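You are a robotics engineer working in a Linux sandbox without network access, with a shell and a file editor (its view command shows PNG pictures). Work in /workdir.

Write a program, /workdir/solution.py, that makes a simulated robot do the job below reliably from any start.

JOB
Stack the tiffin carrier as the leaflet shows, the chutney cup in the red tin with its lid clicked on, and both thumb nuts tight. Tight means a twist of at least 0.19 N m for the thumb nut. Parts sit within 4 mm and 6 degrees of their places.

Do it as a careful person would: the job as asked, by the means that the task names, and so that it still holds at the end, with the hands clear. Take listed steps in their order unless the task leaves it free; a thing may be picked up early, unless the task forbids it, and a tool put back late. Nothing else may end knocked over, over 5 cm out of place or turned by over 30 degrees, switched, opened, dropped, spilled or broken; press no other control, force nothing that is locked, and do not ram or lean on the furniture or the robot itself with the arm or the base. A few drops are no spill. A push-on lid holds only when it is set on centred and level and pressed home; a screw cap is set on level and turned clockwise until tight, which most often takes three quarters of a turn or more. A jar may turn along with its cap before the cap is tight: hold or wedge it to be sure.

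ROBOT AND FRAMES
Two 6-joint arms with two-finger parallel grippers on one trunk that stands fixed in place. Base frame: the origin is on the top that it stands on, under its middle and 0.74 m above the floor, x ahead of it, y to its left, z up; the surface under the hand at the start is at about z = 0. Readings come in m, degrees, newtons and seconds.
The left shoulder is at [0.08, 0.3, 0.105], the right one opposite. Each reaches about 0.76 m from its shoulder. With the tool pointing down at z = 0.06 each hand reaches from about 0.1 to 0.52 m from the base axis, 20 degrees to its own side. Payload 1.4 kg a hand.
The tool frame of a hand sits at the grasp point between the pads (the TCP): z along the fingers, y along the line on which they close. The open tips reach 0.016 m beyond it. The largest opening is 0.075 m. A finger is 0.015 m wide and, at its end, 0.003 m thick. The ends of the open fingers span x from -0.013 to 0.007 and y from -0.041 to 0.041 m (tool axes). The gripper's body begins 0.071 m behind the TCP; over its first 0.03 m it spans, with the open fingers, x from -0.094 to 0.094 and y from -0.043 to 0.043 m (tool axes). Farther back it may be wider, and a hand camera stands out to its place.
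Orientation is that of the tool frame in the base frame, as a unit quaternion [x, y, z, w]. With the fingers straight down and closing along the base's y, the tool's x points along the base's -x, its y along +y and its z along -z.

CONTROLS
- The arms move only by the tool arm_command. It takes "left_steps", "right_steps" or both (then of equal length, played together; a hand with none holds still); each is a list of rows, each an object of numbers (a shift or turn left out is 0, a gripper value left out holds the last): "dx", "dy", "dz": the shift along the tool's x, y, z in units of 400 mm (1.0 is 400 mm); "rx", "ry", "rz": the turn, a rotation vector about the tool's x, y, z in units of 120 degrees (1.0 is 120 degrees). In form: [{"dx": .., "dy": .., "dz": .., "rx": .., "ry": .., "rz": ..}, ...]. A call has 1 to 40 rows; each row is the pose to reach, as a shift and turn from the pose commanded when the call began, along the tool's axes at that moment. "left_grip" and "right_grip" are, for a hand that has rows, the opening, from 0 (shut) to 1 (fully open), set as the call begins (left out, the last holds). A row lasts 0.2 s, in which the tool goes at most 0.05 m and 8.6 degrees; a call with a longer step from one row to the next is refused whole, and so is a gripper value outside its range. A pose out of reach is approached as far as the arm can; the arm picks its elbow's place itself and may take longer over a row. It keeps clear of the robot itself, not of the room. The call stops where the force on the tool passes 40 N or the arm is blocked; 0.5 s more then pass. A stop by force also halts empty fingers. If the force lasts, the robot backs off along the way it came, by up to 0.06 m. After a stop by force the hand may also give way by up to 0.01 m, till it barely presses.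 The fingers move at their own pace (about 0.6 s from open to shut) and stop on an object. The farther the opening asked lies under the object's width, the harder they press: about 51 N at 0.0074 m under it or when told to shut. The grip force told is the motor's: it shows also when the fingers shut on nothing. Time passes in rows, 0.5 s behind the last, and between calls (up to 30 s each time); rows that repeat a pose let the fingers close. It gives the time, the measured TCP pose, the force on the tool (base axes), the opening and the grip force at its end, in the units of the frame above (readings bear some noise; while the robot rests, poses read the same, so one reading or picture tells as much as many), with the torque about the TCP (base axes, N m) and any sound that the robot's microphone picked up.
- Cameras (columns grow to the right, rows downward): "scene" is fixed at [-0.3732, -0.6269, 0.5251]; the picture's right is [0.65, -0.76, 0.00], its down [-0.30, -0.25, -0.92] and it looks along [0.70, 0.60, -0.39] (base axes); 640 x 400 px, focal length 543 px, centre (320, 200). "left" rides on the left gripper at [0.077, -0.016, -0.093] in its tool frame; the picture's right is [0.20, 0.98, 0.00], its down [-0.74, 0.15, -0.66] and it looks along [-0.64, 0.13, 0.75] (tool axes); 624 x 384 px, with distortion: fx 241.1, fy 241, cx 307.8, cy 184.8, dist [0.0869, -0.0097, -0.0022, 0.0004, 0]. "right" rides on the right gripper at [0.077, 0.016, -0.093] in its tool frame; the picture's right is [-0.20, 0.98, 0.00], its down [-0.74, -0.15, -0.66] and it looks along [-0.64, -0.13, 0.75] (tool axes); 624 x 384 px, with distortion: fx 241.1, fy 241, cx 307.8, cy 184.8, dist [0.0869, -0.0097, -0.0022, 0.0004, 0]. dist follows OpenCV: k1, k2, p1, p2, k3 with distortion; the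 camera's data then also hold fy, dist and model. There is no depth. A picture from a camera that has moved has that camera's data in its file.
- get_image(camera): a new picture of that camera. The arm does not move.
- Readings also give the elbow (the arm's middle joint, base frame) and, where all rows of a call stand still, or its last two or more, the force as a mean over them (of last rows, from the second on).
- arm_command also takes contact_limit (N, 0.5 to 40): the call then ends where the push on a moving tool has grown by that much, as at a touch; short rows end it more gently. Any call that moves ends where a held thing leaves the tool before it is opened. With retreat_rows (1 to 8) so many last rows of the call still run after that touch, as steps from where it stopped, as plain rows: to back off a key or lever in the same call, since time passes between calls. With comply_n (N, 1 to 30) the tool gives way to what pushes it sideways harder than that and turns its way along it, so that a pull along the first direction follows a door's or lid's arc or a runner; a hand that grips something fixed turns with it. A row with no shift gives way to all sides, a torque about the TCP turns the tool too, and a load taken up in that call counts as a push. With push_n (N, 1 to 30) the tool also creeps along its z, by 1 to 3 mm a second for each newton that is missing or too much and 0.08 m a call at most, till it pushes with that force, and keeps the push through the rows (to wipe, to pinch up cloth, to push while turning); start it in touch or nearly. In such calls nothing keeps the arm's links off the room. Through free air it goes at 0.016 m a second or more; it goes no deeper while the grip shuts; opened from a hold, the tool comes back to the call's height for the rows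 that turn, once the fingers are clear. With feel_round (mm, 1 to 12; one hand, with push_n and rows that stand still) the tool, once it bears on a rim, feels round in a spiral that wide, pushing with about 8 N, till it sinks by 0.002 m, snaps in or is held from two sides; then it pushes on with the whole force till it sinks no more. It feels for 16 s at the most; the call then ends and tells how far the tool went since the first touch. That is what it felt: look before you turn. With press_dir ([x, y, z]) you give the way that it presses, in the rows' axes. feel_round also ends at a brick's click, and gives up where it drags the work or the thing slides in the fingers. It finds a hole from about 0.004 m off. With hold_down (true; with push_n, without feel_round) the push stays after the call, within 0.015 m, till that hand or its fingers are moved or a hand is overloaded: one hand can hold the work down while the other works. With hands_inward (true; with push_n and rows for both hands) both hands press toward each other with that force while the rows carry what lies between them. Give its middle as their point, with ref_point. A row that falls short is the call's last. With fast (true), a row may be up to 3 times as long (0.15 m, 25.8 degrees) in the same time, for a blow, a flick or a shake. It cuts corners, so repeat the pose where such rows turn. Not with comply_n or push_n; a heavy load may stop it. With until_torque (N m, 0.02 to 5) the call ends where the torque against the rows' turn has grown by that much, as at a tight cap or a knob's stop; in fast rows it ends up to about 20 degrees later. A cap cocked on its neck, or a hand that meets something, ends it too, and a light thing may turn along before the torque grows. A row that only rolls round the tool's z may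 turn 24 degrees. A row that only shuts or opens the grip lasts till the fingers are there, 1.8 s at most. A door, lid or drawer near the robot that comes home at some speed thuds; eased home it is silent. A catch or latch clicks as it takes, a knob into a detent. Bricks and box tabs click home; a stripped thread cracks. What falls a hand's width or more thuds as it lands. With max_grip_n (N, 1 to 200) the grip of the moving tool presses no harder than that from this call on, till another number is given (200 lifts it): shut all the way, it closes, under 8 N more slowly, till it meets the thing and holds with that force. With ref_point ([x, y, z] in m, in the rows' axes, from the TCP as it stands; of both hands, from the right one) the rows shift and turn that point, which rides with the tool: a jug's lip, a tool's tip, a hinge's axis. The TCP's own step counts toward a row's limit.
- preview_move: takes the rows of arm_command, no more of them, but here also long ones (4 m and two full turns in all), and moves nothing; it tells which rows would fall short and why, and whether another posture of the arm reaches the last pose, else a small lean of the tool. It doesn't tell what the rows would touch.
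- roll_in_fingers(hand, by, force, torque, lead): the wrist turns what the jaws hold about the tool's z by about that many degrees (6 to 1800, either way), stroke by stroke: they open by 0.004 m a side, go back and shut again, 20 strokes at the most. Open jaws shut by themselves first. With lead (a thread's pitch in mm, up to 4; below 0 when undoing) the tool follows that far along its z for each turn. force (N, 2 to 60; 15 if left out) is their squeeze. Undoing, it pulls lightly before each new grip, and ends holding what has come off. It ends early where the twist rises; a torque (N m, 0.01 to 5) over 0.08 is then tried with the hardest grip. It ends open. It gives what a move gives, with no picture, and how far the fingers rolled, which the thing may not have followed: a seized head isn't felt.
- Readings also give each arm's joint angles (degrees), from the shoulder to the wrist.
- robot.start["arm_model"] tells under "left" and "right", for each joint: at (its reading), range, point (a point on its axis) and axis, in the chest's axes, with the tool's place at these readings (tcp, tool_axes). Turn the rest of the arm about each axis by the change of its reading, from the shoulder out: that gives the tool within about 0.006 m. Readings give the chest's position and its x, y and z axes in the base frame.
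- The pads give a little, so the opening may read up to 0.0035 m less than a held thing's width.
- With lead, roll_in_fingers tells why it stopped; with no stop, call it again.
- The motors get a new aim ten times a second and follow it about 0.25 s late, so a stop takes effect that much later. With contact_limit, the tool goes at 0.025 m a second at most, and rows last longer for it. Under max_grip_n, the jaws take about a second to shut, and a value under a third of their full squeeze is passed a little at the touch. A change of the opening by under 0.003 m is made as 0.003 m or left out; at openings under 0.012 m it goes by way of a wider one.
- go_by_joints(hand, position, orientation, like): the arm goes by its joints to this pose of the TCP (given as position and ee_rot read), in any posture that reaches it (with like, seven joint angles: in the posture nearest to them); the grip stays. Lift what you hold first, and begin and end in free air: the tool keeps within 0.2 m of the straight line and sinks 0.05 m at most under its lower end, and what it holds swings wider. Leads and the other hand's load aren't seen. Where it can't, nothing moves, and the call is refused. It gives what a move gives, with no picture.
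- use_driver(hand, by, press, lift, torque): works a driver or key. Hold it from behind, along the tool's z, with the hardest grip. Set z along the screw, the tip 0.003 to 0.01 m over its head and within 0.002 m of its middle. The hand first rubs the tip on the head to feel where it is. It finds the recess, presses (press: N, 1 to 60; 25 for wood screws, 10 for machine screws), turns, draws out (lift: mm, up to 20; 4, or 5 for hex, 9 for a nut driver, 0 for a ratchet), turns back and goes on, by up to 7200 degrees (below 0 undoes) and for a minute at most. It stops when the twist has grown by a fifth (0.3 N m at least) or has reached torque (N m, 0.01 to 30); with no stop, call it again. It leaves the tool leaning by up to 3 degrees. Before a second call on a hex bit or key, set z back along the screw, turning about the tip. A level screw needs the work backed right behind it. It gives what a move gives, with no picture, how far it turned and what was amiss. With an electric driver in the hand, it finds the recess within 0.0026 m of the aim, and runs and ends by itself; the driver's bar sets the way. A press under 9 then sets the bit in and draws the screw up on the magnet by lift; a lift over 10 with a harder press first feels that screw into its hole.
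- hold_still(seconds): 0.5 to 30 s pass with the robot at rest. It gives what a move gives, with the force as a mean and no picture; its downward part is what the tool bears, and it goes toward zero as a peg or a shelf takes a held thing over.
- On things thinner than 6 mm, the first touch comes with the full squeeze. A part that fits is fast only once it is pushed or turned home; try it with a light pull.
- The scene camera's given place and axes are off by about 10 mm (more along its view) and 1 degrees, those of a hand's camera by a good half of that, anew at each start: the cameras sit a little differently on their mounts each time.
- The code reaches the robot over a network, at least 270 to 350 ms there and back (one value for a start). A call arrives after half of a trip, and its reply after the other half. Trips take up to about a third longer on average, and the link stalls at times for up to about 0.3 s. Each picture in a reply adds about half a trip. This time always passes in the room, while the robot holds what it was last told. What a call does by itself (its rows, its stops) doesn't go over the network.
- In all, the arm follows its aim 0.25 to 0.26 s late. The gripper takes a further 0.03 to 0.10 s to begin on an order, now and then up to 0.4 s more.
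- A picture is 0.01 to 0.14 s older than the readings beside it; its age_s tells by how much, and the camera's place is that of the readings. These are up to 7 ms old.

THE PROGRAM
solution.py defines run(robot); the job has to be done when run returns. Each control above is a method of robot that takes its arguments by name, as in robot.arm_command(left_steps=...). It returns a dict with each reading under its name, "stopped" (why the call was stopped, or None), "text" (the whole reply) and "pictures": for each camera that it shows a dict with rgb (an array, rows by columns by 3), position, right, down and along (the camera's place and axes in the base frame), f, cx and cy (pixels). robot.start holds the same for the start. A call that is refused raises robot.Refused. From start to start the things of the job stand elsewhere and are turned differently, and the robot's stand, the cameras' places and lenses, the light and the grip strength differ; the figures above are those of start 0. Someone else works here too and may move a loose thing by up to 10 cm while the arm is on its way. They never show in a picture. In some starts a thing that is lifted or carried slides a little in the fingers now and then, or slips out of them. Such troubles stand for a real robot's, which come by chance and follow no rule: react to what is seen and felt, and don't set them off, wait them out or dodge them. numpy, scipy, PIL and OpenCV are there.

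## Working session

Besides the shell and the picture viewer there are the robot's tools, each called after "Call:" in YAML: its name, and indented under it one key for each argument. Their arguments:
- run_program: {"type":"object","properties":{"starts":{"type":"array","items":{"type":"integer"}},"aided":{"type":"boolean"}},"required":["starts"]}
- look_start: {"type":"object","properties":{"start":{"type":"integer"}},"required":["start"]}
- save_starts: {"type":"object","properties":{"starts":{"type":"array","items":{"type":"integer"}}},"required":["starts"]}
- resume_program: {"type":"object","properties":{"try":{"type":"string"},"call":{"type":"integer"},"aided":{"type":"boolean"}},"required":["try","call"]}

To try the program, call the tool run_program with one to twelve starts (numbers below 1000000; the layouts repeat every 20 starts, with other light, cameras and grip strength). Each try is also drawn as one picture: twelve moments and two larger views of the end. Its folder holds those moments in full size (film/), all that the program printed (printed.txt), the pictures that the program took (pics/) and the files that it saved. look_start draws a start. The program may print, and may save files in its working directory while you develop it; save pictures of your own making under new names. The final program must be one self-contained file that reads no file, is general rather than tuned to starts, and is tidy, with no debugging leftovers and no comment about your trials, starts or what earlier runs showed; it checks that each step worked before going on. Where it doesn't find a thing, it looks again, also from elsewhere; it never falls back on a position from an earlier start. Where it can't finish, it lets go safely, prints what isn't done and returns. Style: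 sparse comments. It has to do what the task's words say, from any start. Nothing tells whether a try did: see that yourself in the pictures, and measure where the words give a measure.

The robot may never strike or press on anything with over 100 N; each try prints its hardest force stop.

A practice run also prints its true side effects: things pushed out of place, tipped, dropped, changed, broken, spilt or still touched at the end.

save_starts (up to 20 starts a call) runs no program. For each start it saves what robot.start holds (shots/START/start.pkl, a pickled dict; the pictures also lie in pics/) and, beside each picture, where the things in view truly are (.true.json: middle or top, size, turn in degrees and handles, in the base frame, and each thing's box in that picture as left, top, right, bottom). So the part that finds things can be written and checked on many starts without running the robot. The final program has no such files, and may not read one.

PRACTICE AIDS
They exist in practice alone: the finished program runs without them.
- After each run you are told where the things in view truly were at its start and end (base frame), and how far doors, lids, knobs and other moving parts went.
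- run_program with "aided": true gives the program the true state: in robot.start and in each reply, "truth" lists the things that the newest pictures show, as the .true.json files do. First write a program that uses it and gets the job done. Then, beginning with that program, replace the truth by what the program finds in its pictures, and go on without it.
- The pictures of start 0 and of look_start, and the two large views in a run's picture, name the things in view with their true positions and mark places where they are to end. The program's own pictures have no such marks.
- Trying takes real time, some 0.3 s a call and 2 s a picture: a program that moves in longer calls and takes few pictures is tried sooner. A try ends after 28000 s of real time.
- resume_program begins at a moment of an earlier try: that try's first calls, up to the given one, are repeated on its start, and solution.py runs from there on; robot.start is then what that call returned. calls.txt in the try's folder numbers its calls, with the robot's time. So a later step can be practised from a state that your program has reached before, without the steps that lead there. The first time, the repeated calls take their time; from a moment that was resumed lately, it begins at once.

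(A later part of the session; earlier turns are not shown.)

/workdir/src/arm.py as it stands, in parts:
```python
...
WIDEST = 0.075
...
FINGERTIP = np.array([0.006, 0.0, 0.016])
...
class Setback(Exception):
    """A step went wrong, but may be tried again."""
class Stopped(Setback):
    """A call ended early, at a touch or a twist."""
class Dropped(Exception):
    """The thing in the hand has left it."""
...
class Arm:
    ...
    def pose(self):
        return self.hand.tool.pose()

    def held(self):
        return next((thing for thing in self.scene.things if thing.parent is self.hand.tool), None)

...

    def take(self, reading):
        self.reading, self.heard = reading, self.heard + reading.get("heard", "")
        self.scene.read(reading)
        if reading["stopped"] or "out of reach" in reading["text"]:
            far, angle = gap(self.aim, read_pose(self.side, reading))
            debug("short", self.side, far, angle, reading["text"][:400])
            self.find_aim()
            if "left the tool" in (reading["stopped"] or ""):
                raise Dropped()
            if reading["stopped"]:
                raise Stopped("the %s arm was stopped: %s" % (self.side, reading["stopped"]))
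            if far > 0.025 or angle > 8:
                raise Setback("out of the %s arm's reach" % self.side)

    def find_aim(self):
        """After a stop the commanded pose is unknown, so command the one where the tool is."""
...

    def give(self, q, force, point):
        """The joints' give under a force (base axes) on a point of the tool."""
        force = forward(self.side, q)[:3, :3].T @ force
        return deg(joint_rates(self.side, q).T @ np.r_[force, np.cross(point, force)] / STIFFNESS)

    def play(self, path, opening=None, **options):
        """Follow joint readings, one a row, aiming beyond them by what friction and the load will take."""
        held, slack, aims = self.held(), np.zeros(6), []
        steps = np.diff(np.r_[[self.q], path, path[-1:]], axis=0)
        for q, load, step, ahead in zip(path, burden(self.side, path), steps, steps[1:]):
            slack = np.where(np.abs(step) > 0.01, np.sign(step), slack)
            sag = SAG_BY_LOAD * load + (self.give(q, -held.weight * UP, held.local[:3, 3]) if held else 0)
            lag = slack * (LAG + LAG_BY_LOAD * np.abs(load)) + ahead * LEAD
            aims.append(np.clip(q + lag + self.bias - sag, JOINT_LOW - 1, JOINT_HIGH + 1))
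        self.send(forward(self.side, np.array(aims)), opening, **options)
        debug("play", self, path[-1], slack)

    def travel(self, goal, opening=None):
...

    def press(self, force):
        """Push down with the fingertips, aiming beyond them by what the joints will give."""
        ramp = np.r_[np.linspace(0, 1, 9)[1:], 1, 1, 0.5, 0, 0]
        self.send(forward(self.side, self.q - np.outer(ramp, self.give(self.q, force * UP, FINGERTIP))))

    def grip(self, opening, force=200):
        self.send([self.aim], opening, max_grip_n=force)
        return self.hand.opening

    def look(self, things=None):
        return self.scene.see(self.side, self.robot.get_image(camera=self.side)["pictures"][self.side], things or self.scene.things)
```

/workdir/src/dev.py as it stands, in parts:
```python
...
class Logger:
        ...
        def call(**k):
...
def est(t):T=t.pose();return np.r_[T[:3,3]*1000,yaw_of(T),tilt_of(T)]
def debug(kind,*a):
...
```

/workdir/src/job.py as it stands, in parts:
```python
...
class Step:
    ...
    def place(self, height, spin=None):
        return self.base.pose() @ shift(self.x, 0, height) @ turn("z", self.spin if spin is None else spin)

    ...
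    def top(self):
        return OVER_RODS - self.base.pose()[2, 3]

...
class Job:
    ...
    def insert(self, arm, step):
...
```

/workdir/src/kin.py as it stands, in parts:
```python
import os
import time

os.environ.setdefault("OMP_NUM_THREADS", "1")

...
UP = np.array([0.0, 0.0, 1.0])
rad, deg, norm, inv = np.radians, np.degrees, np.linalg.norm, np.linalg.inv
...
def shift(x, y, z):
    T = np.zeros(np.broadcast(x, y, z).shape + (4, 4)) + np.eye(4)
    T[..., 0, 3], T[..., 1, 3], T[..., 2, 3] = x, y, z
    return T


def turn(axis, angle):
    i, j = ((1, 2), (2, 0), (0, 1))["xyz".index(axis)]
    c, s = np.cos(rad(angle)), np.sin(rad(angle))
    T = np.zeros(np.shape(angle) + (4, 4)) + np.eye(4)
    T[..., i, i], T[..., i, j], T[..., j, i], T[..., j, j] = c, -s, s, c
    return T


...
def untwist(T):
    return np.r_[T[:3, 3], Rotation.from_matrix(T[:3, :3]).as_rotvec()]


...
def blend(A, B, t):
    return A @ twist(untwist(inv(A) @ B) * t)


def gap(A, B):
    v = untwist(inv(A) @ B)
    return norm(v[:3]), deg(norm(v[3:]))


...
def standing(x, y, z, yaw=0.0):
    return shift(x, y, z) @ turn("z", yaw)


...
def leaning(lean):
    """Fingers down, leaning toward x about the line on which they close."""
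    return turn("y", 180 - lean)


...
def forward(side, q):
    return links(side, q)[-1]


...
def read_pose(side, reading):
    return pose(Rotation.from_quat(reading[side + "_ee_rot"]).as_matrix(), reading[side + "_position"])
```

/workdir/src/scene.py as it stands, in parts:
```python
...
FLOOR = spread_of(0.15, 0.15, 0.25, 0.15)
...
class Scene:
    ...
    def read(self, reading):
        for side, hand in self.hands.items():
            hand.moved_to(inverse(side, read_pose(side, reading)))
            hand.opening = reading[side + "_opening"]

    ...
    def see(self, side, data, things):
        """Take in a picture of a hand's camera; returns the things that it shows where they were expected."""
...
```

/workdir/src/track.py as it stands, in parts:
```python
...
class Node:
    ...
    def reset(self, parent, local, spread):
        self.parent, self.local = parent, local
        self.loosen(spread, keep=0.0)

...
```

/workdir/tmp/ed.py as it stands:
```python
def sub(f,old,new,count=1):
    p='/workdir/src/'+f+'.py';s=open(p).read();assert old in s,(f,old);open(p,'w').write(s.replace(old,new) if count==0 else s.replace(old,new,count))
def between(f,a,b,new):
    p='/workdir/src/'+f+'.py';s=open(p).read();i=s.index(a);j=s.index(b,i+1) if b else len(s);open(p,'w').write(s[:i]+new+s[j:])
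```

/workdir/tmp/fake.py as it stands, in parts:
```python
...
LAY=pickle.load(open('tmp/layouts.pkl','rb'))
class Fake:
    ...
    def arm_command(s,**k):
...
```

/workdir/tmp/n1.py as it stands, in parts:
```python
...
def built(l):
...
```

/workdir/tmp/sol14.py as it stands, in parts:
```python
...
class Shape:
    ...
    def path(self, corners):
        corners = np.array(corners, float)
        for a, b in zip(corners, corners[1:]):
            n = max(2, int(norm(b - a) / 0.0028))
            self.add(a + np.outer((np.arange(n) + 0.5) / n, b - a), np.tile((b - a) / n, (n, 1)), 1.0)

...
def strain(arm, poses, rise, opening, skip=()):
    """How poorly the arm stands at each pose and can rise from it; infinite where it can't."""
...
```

```bash
cd /workdir && cat src/picture.py src/shapes.py
```

```text
# ---------------------------------------------------------------- pictures

BINS = 8
WORTH = 20
ELITE = 24
RANDOM = np.random.default_rng(0)


def camera_pose(data):
    return pose(Rotation.from_matrix(np.c_[data["right"], data["down"], data["along"]]).as_matrix(), data["position"])


def bin_of(normals):
    return np.round(np.arctan2(normals[:, 1], normals[:, 0]) / np.pi * BINS).astype(int) % BINS


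class Edges:
    """The edges of an image, by direction."""

    def __init__(self, tone, grain=None):
        self.slope = [cv2.Scharr(tone, cv2.CV_32F, dx, 1 - dx, scale=1 / 32) for dx in (1, 0)]
        self.grain = grain or max(0.35, float(np.median(np.sqrt((self.slope[0] ** 2).sum(2)))))
        gx, gy = self.slope
        xx, xy, yy = (gx * gx).sum(2), (gx * gy).sum(2), (gy * gy).sum(2)
        self.ridges, self.maps = [], {}
        for a in np.arange(BINS) * np.pi / BINS:
            c, s = float(np.cos(a)), float(np.sin(a))
            power = np.maximum(3.5 * (c * c * xx + 2 * c * s * xy + s * s * yy) - 2.5 * (xx + yy), 0)
            crest = power > 0.6 * cv2.dilate(power, np.ones((3, 3), np.uint8))
            self.ridges.append((100 * self.belief(np.sqrt(power)) * crest).astype(np.uint8))
        self.ridges = np.array(self.ridges)

    def belief(self, strength):
        return strength ** 2 / (strength ** 2 + (4 * self.grain) ** 2)

    def near(self, reach):
        """For each direction, how much likelier (%) than by chance an edge lies within reach of each pixel."""
        if reach not in self.maps:
            layers = []
            for ridge in self.ridges:
                wide = cv2.dilate(ridge, np.ones((reach | 1,) * 2, np.uint8)).astype(np.float32)
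                wide = cv2.GaussianBlur(wide, (0, 0), 0.2 + 0.35 * reach)
                layers.append(wide - 0.8 * cv2.blur(wide, (4 * reach + 13,) * 2))
            self.maps[reach] = np.array(layers).astype(np.int8)
            self.maps[reach][:, (0, -1)] = self.maps[reach][:, :, (0, -1)] = 0
        return self.maps[reach]

    def support(self, pixels, normals, reach):
        maps = self.near(reach)
        u, v = (np.clip(pixels[..., i] + 0.5, 0, maps.shape[2 - i] - 1).astype(np.int32) for i in (0, 1))
        return maps[bin_of(normals), v, u] / np.float32(100)

    def nearest(self, pixels, normals, spread):
        """Like offsets, but coarse, and for many sets of points at once."""
        steps = (np.linspace(-2, 2, 11) * spread).astype(np.float32)
        rows, columns = self.ridges.shape[1:]
        u, v = (np.clip(pixels[..., i, None] + (0.5 + normals[:, i, None] * steps).astype(np.float32), 0, size - 1).astype(np.int32)
                for i, size in enumerate((columns, rows)))
        votes = self.ridges.take((bin_of(normals)[:, None].astype(np.int32) * rows + v) * columns + u) * (np.exp(-0.5 * (steps / spread) ** 2) / 100)
        votes *= votes
        return votes @ steps / (votes.sum(-1) + 1e-6), np.sqrt(votes.max(-1))

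    def offsets(self, pixels, normals, spread):
        """For each point, the way along its normal to the likeliest edge, and the trust in that edge."""
        reach = int(np.ceil(2.5 * spread)) + 2
        steps = np.arange(-reach, reach + 0.1, 0.5)
        gx, gy = (sample(g, pixels[:, None] + steps[:, None] * normals[:, None]) for g in self.slope)
        nx, ny = (normals[:, None, i:i + 1].astype(np.float32) for i in (0, 1))
        s = np.sqrt(np.maximum(((gx * nx + gy * ny) ** 2 - 1.5 * (gy * nx - gx * ny) ** 2).sum(2), 0))
        s = ndimage.gaussian_filter1d(s, 0.8, axis=1)
        a, b, c = s[:, :-2], s[:, 1:-1], s[:, 2:]
        peak = (b > a) & (b >= c)
        at = steps[1:-1] + np.where(peak, 0.25 * (a - c) / np.minimum(a - 2 * b + c, -1e-6), 0)
        vote = peak * self.belief(b) * (b / (s.max(1, keepdims=True) + 1e-6)) ** 0.5 * np.exp(-0.5 * (at / spread) ** 2)
        best = np.arange(len(vote)), vote.argmax(1)
        return at[best], vote[best]


def sample(image, pixels):
    pixels = pixels.astype(np.float32)
    return cv2.remap(image, pixels[..., 0], pixels[..., 1], cv2.INTER_LINEAR, borderMode=cv2.BORDER_REPLICATE)


class Lens:
    def __init__(self, data):
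        self.size = np.array(np.shape(data["rgb"])[1::-1])
        self.focal = float(data["f"]), float(data.get("fy", data["f"]))
        self.centre = float(data["cx"]), float(data["cy"])
        self.dist = [float(k) for k in data.get("dist", np.zeros(5))]

    def project(self, points):
        z = np.maximum(points[..., 2], 1e-3)
        x, y = np.clip(points[..., 0] / z, -2.2, 2.2), np.clip(points[..., 1] / z, -2.2, 2.2)
        k1, k2, p1, p2, k3 = self.dist
        r = x * x + y * y
        radial = 1 + r * (k1 + r * (k2 + r * k3))
        u = x * radial + 2 * p1 * x * y + p2 * (r + 2 * x * x)
        v = y * radial + p1 * (r + 2 * y * y) + 2 * p2 * x * y
        return np.stack([u * self.focal[0] + self.centre[0], v * self.focal[1] + self.centre[1]], -1)

    def shows(self, points, border=4):
        pixels = self.project(points)
        return (points[..., 2] > 0.015) & ((pixels > border) & (pixels < self.size - 1 - border)).all(-1)


class Picture(Lens):
    def __init__(self, data):
        super().__init__(data)
        self.rgb = cv2.GaussianBlur(np.asarray(data["rgb"], np.float32), (0, 0), 0.7)
        self.tone = 60 * np.log1p(self.rgb / 40)
        self.edges = Edges(self.tone)
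        self.blinded = cv2.erode((self.rgb.min(2) > 245).astype(np.uint8), np.ones((7, 7), np.uint8))

    def visible(self, points, shape, C, others):
        """Which points of a shape at C (camera frame) are in plain view."""
        seen = self.shows(apply(C, points))
        u, v = self.project(apply(C, points[seen])).astype(int).T
        seen[seen] = self.blinded[v, u] == 0
        if shape.hides_itself:
            seen[seen] = ~shape.hides(points[seen], inv(C)[:3, 3])
        for other, D in others:
            seen[seen] = ~other.hides(apply(inv(D) @ C, points[seen]), inv(D)[:3, 3], 0.001)
        return seen

    def trace(self, shape, C, others, beyond=0.0):
        """The shape's visible edge points, with their normals in the picture and their weights."""
        points, tangents, weights = shape.outline(inv(C)[:3, 3])
        seen = norm(points[:, :2], axis=1) >= beyond
        seen[seen] = self.visible(points[seen], shape, C, others)
        points = points[seen]
        along = self.project(apply(C, points + tangents[seen])) - self.project(apply(C, points))
        length = norm(along, axis=1) + 1e-9
        return points, np.c_[-along[:, 1], along[:, 0]] / length[:, None], weights[seen] * np.minimum(length / 4, 1)

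    def motion(self, points, normals, C):
        """How far the points move along their normals as C is twisted."""
        pixels = self.project(apply(C, points))
        J = np.stack([((self.project(apply(C, points + e * 1e-5)) - pixels) * normals).sum(1) for e in np.eye(3)], 1) / 1e-5
        return pixels, np.c_[J, np.cross(points, J)]

    def colour_match(self, shape, C, others):
        spots = shape.spots[self.visible(shape.spots, shape, C, others)]
        if len(spots) < 4:
            return 0.0
        colours = sample(self.rgb, self.project(apply(C, spots))[None])
        if shape.tinted:
            colours = np.average(colours, 1, np.ptp(colours[0], axis=1) ** 2 + 1)[None].astype(np.float32)
        hue, saturation, value = cv2.cvtColor(colours, cv2.COLOR_RGB2HSV)[0].T
        first, last, least, most = COLOURS[shape.colour]
        least = least * np.interp(value, (225, 255), (1, 0.5))
        return float(np.mean(((hue - first) % 360 < last - first) & (saturation >= least) & (saturation <= most)))

    def plan_view(self, z):
        """The edges of the plane at height z, seen from above on the table's grid."""
        points = apply(inv(self.camera), np.dstack([GRID, np.full(GRID.shape[:2], z)])).astype(np.float32)
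        usable = self.shows(points) & (norm(points, axis=2) < 0.62)
        return Edges(sample(self.tone, self.project(points)), self.edges.grain).near(3) * usable


CELL = 0.002
GRID = np.dstack(np.meshgrid(np.arange(0.0, 0.68, CELL), np.arange(-0.76, 0.76, CELL)))


class Match:
    """A shape fitted to a picture, starting at C, whose twist has the covariance cov."""

    def __init__(self, picture, shape, C, cov, others, reach=np.inf, hops=2):
        self.picture, self.shape, self.start, self.others = picture, shape, C, others
        self.twist, self.amount, self.quality, self.contrast, self.colour, self.surprise = np.zeros(6), 0, 0, 0, 0, 0
        self.prior = np.linalg.inv(cov)
        if self.retrace() and self.search(np.linalg.cholesky(cov), reach, hops):
            self.refine()

    def pose(self):
        return self.start @ twist(self.twist)

    def score(self):
        return (self.quality - 0.4) * self.amount - 0.5 * self.surprise

    def evidence(self):
        return (self.contrast - 0.36) * np.sqrt(self.amount) * (self.amount > 8)

    def retrace(self):
        self.points, self.normals, self.weights = self.picture.trace(self.shape, self.pose(), self.others)
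        self.amount = self.weights.sum()
        return self.amount > 4

    def pixels_at(self, twists, points):
        R = self.start[:3, :3] @ Rotation.from_rotvec(twists[:, 3:]).as_matrix()
        return self.picture.project((points @ R.transpose(0, 2, 1) + apply(self.start, twists[:, :3])[:, None]).astype(np.float32))

    def ranked(self, tries, root, level):
        every = len(self.points) // (150 if level > 1 else 300) + 1
        support = self.picture.edges.support(self.pixels_at(tries @ root.T, self.points[::every]), self.normals[::every], level)
        return tries[np.argsort((tries ** 2).sum(1) * (1 if level > 1 else 0.5) - every * support @ self.weights[::every])]

    def snap(self, tries, root):
        """Pull each of the tries onto the edges next to it."""
        every = len(self.points) // 150 + 1
        points, normals, weights = self.points[::every], self.normals[::every], self.weights[::every] * every
        J = self.picture.motion(points, normals, self.pose())[1] @ root
        for spread in (4, 3, 2, 1.3, 1):
            offset, trust = self.picture.edges.nearest(self.pixels_at(tries @ root.T, points), normals, spread)
            weighted = (trust * weights / spread ** 2)[..., None] * J
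            pull = (weighted * offset[..., None]).sum(1) - tries
            tries = tries + np.linalg.solve(weighted.swapaxes(1, 2) @ J + np.eye(6), pull[..., None])[..., 0]
        return tries

    def search(self, root, reach, hops):
        """Random search on coarse edge maps, then hops from one close fit to the next."""
        J = self.picture.motion(self.points, self.normals, self.start)[1] @ root
        power, axes = np.linalg.eigh(J.T @ (J * self.weights[:, None]) / self.amount)
        pixels, root = np.sqrt(np.maximum(power, 1e-9)), root @ axes
        spread = widest = np.minimum(1.3, reach / pixels)
        best = np.zeros((1, 6))
        for level in (12, 6, 3):
            if np.prod(np.maximum(1, 6 * spread * pixels / level)) > 800 or level == 3:
                count = int(np.clip(40 * np.prod(np.maximum(1, 3 * spread * pixels / level)), 200, 2500))
                tries = best[RANDOM.integers(len(best), size=count)] + RANDOM.normal(size=(count, 6)) * spread
                best = self.ranked(np.r_[best, tries], root, level)[:ELITE]
                self.twist, spread = root @ best[0], np.minimum(np.minimum(spread, 0.6), 0.4 * level / pixels)
                if not self.retrace():
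                    return False
        spin = inv(root)[:, 5] * norm(root[5]) * np.isinf(reach)
        for _ in range(hops):
            best = self.ranked(np.r_[best[:1], self.snap(best, root)], root, 1)
            self.twist = root @ best[0]
            if not self.retrace():
                return False
            steps = RANDOM.normal(size=(ELITE, 6)) * np.minimum(widest, 4 / pixels) * RANDOM.uniform(0.3, 1, (ELITE, 1))
            best = best[0] + np.r_[[np.zeros(6)], steps, np.outer(np.linspace(-3, 3, 12) + RANDOM.normal() * 0.2, spin)]
        return True

    def refine(self):
        for spread in (2.0, 1.5, 1.2, 1.0, 1.0):
            pixels, J = self.picture.motion(self.points, self.normals, self.pose())
            offset, trust = self.picture.edges.offsets(pixels, self.normals, spread)
            weighted = J * (trust * self.weights / (1 + trust @ self.weights / WORTH))[:, None]
            self.info = weighted.T @ J
            self.pull = weighted.T @ offset + self.info @ self.twist
            self.twist = np.linalg.solve(self.info + self.prior, self.pull)
            if spread == 1.5 and not self.retrace():
                return
        self.quality = float(trust @ self.weights / self.amount)
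        self.contrast = float(self.picture.edges.support(pixels, self.normals, 3) @ self.weights / self.amount)
        self.surprise = float(self.twist @ self.prior @ self.twist)
        if self.shape.colour:
            self.colour = self.picture.colour_match(self.shape, self.pose(), self.others)

# ---------------------------------------------------------------- shapes

class Shape:
    """Solids in a thing's own frame, and points on the edges that they can show."""

    def __init__(self):
        self.tubes, self.hulls, self.flanks = [], [], []
        self.points, self.tangents, self.weights = np.zeros((0, 3)), np.zeros((0, 3)), np.zeros(0)
        self.colour, self.spots, self.tinted, self.hides_itself = None, np.zeros((0, 3)), False, True

    def add(self, points, tangents, weight):
        self.points = np.r_[self.points, points]
        self.tangents = np.r_[self.tangents, tangents]
        self.weights = np.r_[self.weights, np.full(len(points), weight)]

    def ring(self, radius, z, at=np.eye(4), weight=1.0):
        n = int(np.clip(radius * 3600, 24, 110))
        a = (np.arange(n) + 0.5) * 2 * np.pi / n
        c, s = np.cos(a), np.sin(a)
        self.add(apply(at, np.c_[radius * c, radius * s, np.full(n, z)]),
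                 np.c_[-s, c, 0 * a] @ at[:3, :3].T * (2 * np.pi * radius / n), weight)

    def path(self, corners):
        corners = np.array(corners, float)
        for a, b in zip(corners, corners[1:]):
            n = max(2, int(norm(b - a) / 0.0028))
            self.add(a + np.outer((np.arange(n) + 0.5) / n, b - a), np.tile((b - a) / n, (n, 1)), 1.0)

    def paint(self, colour, *circles):
        a = np.arange(24) * np.pi / 12
        self.colour = colour
        self.spots = np.concatenate([np.c_[r * np.cos(a), r * np.sin(a), np.full(24, z)] for r, z in circles])

    def tube(self, outer, inner, low, high, at=np.eye(4), flank=1.0):
        self.tubes.append((inv(at), outer, inner, low, high))
        if flank:
            n = max(2, int((high - low) / 0.0035))
            self.flanks.append((at, outer, low + (np.arange(n) + 0.5) * (high - low) / n, (high - low) / n, flank))

    def hull(self, corners):
        self.hulls.append(spatial.ConvexHull(corners).equations)

    def block(self, low, high):
        self.hull([(x, y, z) for x in (low[0], high[0]) for y in (low[1], high[1]) for z in (low[2], high[2])])

    def outline(self, eye):
        """Edge points, their tangents and weights as seen from eye, hidden ones included."""
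        points, tangents, weights = [self.points], [self.tangents], [self.weights]
        for at, radius, heights, step, weight in self.flanks:
            e = apply(inv(at), eye)
            distance = np.hypot(e[0], e[1])
            if distance < 1.05 * radius:
                continue
            for a in np.arctan2(e[1], e[0]) + np.arccos(radius / distance) * np.array([-1, 1]):
                foot = apply(at, (radius * np.cos(a), radius * np.sin(a), 0))
                points.append(foot + np.outer(heights, at[:3, 2]))
                tangents.append(np.tile(at[:3, 2] * step, (len(heights), 1)))
                weights.append(np.full(len(heights), weight))
        return np.concatenate(points), np.concatenate(tangents), np.concatenate(weights)

    def hides(self, points, eye, grow=-0.0003):
        """Which of the points the solids hide from eye."""
        hidden = np.zeros(len(points), bool)
        with np.errstate(divide="ignore", invalid="ignore"):
            for back, outer, inner, low, high in self.tubes:
                p = apply(back, points)
                d = apply(back, eye) - p
                ta, tb = (low - grow - p[:, 2]) / d[:, 2], (high + grow - p[:, 2]) / d[:, 2]
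                t0, t1 = np.maximum(np.minimum(ta, tb), 0), np.minimum(np.maximum(ta, tb), 1)
                a, b, c = (d[:, :2] ** 2).sum(1), (p[:, :2] * d[:, :2]).sum(1), (p[:, :2] ** 2).sum(1)
                near, first, last = (a * t * t + 2 * b * t + c for t in (np.clip(-b / a, t0, t1), t0, t1))
                hidden |= ((t0 < t1) & (near < (outer + grow) ** 2)
                           & (np.maximum(first, last) > (inner - grow) ** 2 * (inner > 0)))
            for planes in self.hulls:
                over = points @ planes[:, :3].T + planes[:, 3] - grow
                rate = (eye - points) @ planes[:, :3].T
                t = -over / rate
                hidden |= (np.where(rate < 0, t, 0).max(1).clip(0) < np.where(rate >= 0, t, 1).min(1).clip(None, 1))
        return hidden


    def distance(self, points):
        distance = np.full(len(points), np.inf)
        for back, outer, inner, low, high in self.tubes:
            x, y, z = apply(back, points).T
            across = np.hypot(x, y)
            across, along = np.maximum(across - outer, inner - across), np.maximum(z - high, low - z)
            distance = np.minimum(distance, np.hypot(across.clip(0), along.clip(0)))
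        for planes in self.hulls:
            distance = np.minimum(distance, (points @ planes[:, :3].T + planes[:, 3]).max(1))
        return distance
```

```bash
cd /workdir && for s in 5 7 3; do grep -B3 'seated' runs/014_start$s/trace.txt | grep -E 'inspect|seated' | sed 's/  */ /g; s/\[ /[/g; s/ \]/]/g; s/| base.*//' | cut -d' ' -f2,5- | awk '/^[0-9]* (True|False)/{print " => " $2;next}{printf "%s",substr($0,1,200)}' ; done | grep False
```

```text
71 green tin rel [-1.6 2.8 7.7 1.1 -0.9 -1.7] sd [0.7 1.6 0.4 0.3 0.3 1.3] keys [4.6 2.1 6.7 8.7] | est [294.1 -21.6 7.8 -11.4 1.2] [293, -22, 4, 58, -11, 2] 75 green tin rel [-1.7 2.5 7.5 -0. 0.6 -1.6] sd [0.7 1.7 0.8 0.6 0.8 1.3] keys [4.6 1.5 8.2 6.8] | est [294.1 -20.6 7.6 -10.8 0.9] [294, -22, 5, 53, -11, 0]  => False
116 blue tin rel [-0.1 0.7 46.8 -0.1 -0.5 0.2] sd [0.5 0.6 0.7 0.4 0.4 1.1] keys [0.7 1.1 46.2 47.3] | est [295.6 -20.4 47. -9.1 0.1] [294, -21, 47, 97, 171, 1] 120 blue tin rel [2.5 -1.5 49.4 -2. -2.4 -0.] sd [0.8 0.9 1.7 1.1 1.2 1.] keys [1.1 1. 46.5 52.2] | est [297.3 -23.2 49.5 -9.4 2.7] [295, -21, 47, 95, 171, 0]  => False
73 green tin rel [-0.5 4.8 9.5 3. -1.8 -4.9] sd [1.4 2.1 0.7 0.5 0.5 2.9] keys [8.9 3.2 7.5 11.4] | est [338. -122.4 9.6 -32. 2.9] [337, -124, 5, 64, -31, 3] 77 green tin rel [-2.9 1.4 5.8 2.4 -1.3 -3.1] sd [1.5 2.3 2.1 2.1 2. 2.2] keys [5.1 5.3 4.3 7.2] | est [335.3 -124. 6. -32.2 2.1] [338, -124, 5, 53, -30, 0]  => False
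120 blue tin rel [-0.5 0.3 50. 0.3 1.1 0.1] sd [1.1 0.8 0.5 0.4 0.3 0.8] keys [0.2 0.3 51.3 48.7] | est [339.8 -125.7 50.1 150.2 0.8] [338, -126, 49, 101, -31, 1] 124 blue tin rel [-6. 2.4 53.4 0.9 2.3 0.1] sd [1.5 1.3 2.1 2. 2. 1.3] keys [4.9 5.1 56. 50.8] | est [343.4 -130.4 53.5 149.7 2.1] [338, -126, 47, 95, -30, 0]  => False
125 blue tin rel [1. -2.9 46.8 -0.3 -0.2 -1.5] sd [1.2 2.4 0.7 0.4 0.4 2.1] keys [1.3 4.5 46.6 47.] | est [356.8 -91.7 47. -87.7 0.7] [357, -89, 47, 95, -86, 0]  => False
```

```bash
cd /workdir && export OMP_NUM_THREADS=1; cat > tmp/n3.py <<'E'
__name__='x';exec(open('tmp/n1.py').read())
for l in eval('['+sys.argv[1]+']'):
    job,sc,S=built(l);step=S[7];th=sc.handle
    for n in sc.nuts:n.found=False
    t=next(t for t in (LAY[l].values() if isinstance(LAY[l],dict) else LAY[l]) if t['name']=='tiffin handle');th.reset(None,standing(*t['centre'][:2],th.floor,t['yaw']),FLOOR)
    lean,tilt=(a.ravel() for a in np.meshgrid(np.arange(-70,71,5.),np.arange(-95,96,5.)))
    styles=shift(0,0,.034)@turn('x',tilt)@leaning(lean)@shift(.002,0,-.004);P=turn('z',np.array([0,180.])[:,None])@styles
    o=[]
    for arm in job.arms:
        take=strain(arm,th.pose()@P,.075,.0314,[th]);give=strain(arm,step.place(step.seat,0)@P,step.top()-step.seat,.02,[th]);give=np.minimum(give,give[::-1])
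        c=take+give+(np.hypot(lean,tilt)/50)**2;k=c.argmin()
        o.append(f'{arm.side[0]} take {np.isfinite(take).sum()} {take.min():.1f} give {np.isfinite(give).sum()} both {c.min():.1f} ({take.ravel()[k]:.1f} {give.ravel()[k]:.1f}) lean {lean[k%len(lean)]} tilt {tilt[k%len(lean)]}')
    print(l,np.round(est(th)[[0,1,3]]),np.round(est(sc.frame)[[0,1,3]]),' | '.join(o))
E
python tmp/n3.py "12,17,19,7,16"
```

```text
12 [ 144. -370.  -96.] [322. -92. -31.] l take 11 0.6 give 728 both 4.0 (0.6 0.0) lean 65.0 tilt -65.0 | r take 19 1.5 give 1100 both inf (inf inf) lean -70.0 tilt -95.0
17 [ 275. -573.  -84.] [ 244. -191.  176.] l take 0 inf give 770 both inf (inf inf) lean -70.0 tilt -95.0 | r take 309 0.0 give 548 both 0.5 (0.0 0.0) lean 30.0 tilt 20.0
19 [ 306. -527.  -83.] [ 288. -115.  175.] l take 0 inf give 988 both inf (inf inf) lean -70.0 tilt -95.0 | r take 313 0.0 give 892 both 0.4 (0.0 0.0) lean 20.0 tilt 20.0
7 [ 238. -548.  137.] [ 325. -129.  149.] l take 0 inf give 674 both inf (inf inf) lean -70.0 tilt -95.0 | r take 337 0.0 give 1040 both 0.3 (0.0 0.0) lean 10.0 tilt 25.0
16 [ 298. -570.  -82.] [ 405. -179. -147.] l take 0 inf give 814 both inf (inf inf) lean -70.0 tilt -95.0 | r take 310 0.0 give 746 both 0.4 (0.0 0.0) lean 30.0 tilt -5.0
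```

```bash
cd /workdir && export OMP_NUM_THREADS=1; cp -r src tmp/src_018; python - <<'E'
import sys;sys.path.insert(0,'tmp')
from ed import *
between('arm','    def take(self, reading):','    def give(self','''    def take(self, reading):
        self.reading, self.heard = reading, self.heard + reading.get("heard", "")
        self.scene.read(reading)

    def find_aim(self):
        """After a stop the commanded pose is unknown, so command the one where the tool is."""
        self.aim = read_pose(self.side, self.reading)
        try:
            self.take(self.robot.go_by_joints(
                hand=self.side, position=self.reading[self.side + "_position"],
                orientation=self.reading[self.side + "_ee_rot"], like=self.reading[self.side + "_joint angles"]))
        except self.robot.Refused as refusal:
            debug("refused", refusal)

''')
sub('arm','''    def play(self, path, opening=None, **options):
        """Follow joint readings, one a row, aiming beyond them by what friction and the load will take."""
''','''    def aims(self, path):
        """The poses to command for a row of joint readings: beyond them by what friction and the load will take."""
''')
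sub('arm','''        self.send(forward(self.side, np.array(aims)), opening, **options)
        debug("play", self, path[-1], slack)
''','''        return forward(self.side, np.array(aims))

    def play(self, path, opening=None):
        send({self: self.aims(path)}, opening)
        debug("play", self, path[-1], np.zeros(6))
''')
between('arm','    def press(self, force):','    def look(self','''    def press(self, force):
        """Push down with the fingertips, aiming beyond them by what the joints will give."""
        ramp = np.r_[np.linspace(0, 1, 6)[1:], 1, 1, 0.5, 0, 0]
        with suppress(Stopped):
            send({self: forward(self.side, self.q - np.outer(ramp, self.give(self.q, force * UP, FINGERTIP)))})

    def grip(self, opening, force=200):
        send({self: [self.aim]}, opening, force)
        return self.hand.opening

''')
s=open('src/arm.py').read()
s+='''

def send(aims, opening=None, force=200, **options):
    """Command a row of tool poses for one arm or for both, in as many calls as it takes."""
    arms = list(aims)
    rows, scale = [[arm.aim for arm in arms]], np.repeat([0.4, rad(120)], 3)
    for poses in zip(*aims.values()):
        moves = list(zip(rows[-1], poses))
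        n = int(np.max([np.divide(gap(*move), (0.048, 8.3)) for move in moves])) + 1
        rows += [[blend(*move, (i + 1) / n) for move in moves] for i in range(n)]
    del rows[0]
    if opening is not None:
        options.update({arm.side + "_grip": float(np.clip(opening / WIDEST, 0, 1)) for arm in arms}, max_grip_n=force)
    while rows:
        steps = np.array([[untwist(inv(arm.aim) @ T) / scale for arm, T in zip(arms, row)] for row in rows[:40]])
        count = int(np.cumprod(np.abs(steps).max((1, 2)) < 0.98).sum())
        for i, arm in enumerate(arms):
            options[arm.side + "_steps"] = [dict(zip(("dx", "dy", "dz", "rx", "ry", "rz"), step)) for step in steps[:count, i].tolist()]
            arm.aim = rows[count - 1][i]
        reading, rows = arms[0].robot.arm_command(**options), rows[count:]
        for arm in arms:
            arm.take(reading)
        check(arms, reading)


def check(arms, reading):
    """Raise what went wrong in a call."""
    stopped, missed = reading["stopped"] or "", False
    if stopped or "out of reach" in reading["text"]:
        debug("short", stopped[:90] or reading["text"][reading["text"].index("out of reach"):][:200])
        for arm in arms:
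            far, angle = gap(arm.aim, read_pose(arm.side, reading))
            missed |= far > 0.025 or angle > 8
            arm.find_aim()
    if any(arm.held() and ("left the tool" in stopped or arm.hand.opening < 0.0009) for arm in arms):
        raise Dropped("it slipped out of the fingers")
    if stopped:
        raise Stopped(stopped)
    if missed:
        raise Setback("a hand couldn't follow its way")
'''
open('src/arm.py','w').write(s)
sub('kin','import os\nimport time\n','import os\nimport time\nfrom contextlib import suppress\n')
sub('arm','''    def look(self, things=None):
        return self.scene.see(self.side, self.robot.get_image(camera=self.side)["pictures"][self.side], things or self.scene.things)''','''    def look(self, things):
        return self.scene.see(self.side, self.robot.get_image(camera=self.side)["pictures"][self.side], things)''')
E
grep -n "time\." src/{kin,shapes,things,picture,track,scene,arm,plan,job}.py | head; python tmp/zk.py 16 5 36,39,47 "first thumb nut" 22 3 2>&1 | tail -2; cat tmp/zk.py | head -30
```

```text
# zk.py run start calls name [half_mm] [cols] [nodots]: crops round the rod tops (or the thing's key points) in each picture
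exec(open('tmp/lib.py').read());use('kin','shapes','things','picture')
n,s=int(sys.argv[1]),int(sys.argv[2]);name=sys.argv[4];half=float(sys.argv[5])/1000 if len(sys.argv)>5 else .02;cols=int(sys.argv[6]) if len(sys.argv)>6 else 6
L=load(n,s);D=pickle.load(open(rundir(n,s)+'/dots.pkl','rb'));F=pickle.load(open(rundir(n,s)+'/fits.pkl','rb'));ims=[];S=300
keys={'frame':[(-ROD,0,ROD_TOP),(ROD,0,ROD_TOP)]}.get(name,[(0,0,.01)])
for c in eval('['+sys.argv[3]+']'):
    for cam,p in (L[c][2].get('pictures') or {}).items():
        rgb=cv2.imdecode(p['rgb'],1);lens=Lens(dict(p,rgb=rgb));f=[f for f in F if f['call']==c and name in f['name']]
        for k in keys*bool(f):
            P=apply(f[-1]['C'],k)
            if not lens.shows(P,-20):continue
            u=lens.project(P);sc=S/2/(half*241/P[2]);M=np.array([[sc,0,S/2-u[0]*sc],[0,sc,S/2-u[1]*sc]])
            im=cv2.warpAffine((255*(rgb/255.)**.75).astype(np.uint8),M,(S,S),flags=cv2.INTER_CUBIC)
            if len(sys.argv)<8:
                for nm,uv,q,a,su in D.get(c,[]):dots(im,uv.astype(float)@M[:,:2].T+M[:,2],((255,0,255) if nm!='frame' else (0,255,255)) if q>=.45 and su<30 else (255,60,0),1,.3)
            cv2.putText(im,f'{c} {cam}',(4,14),0,.5,(255,255,0),1,cv2.LINE_AA);ims.append(im)
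sheet(ims,cols)
```

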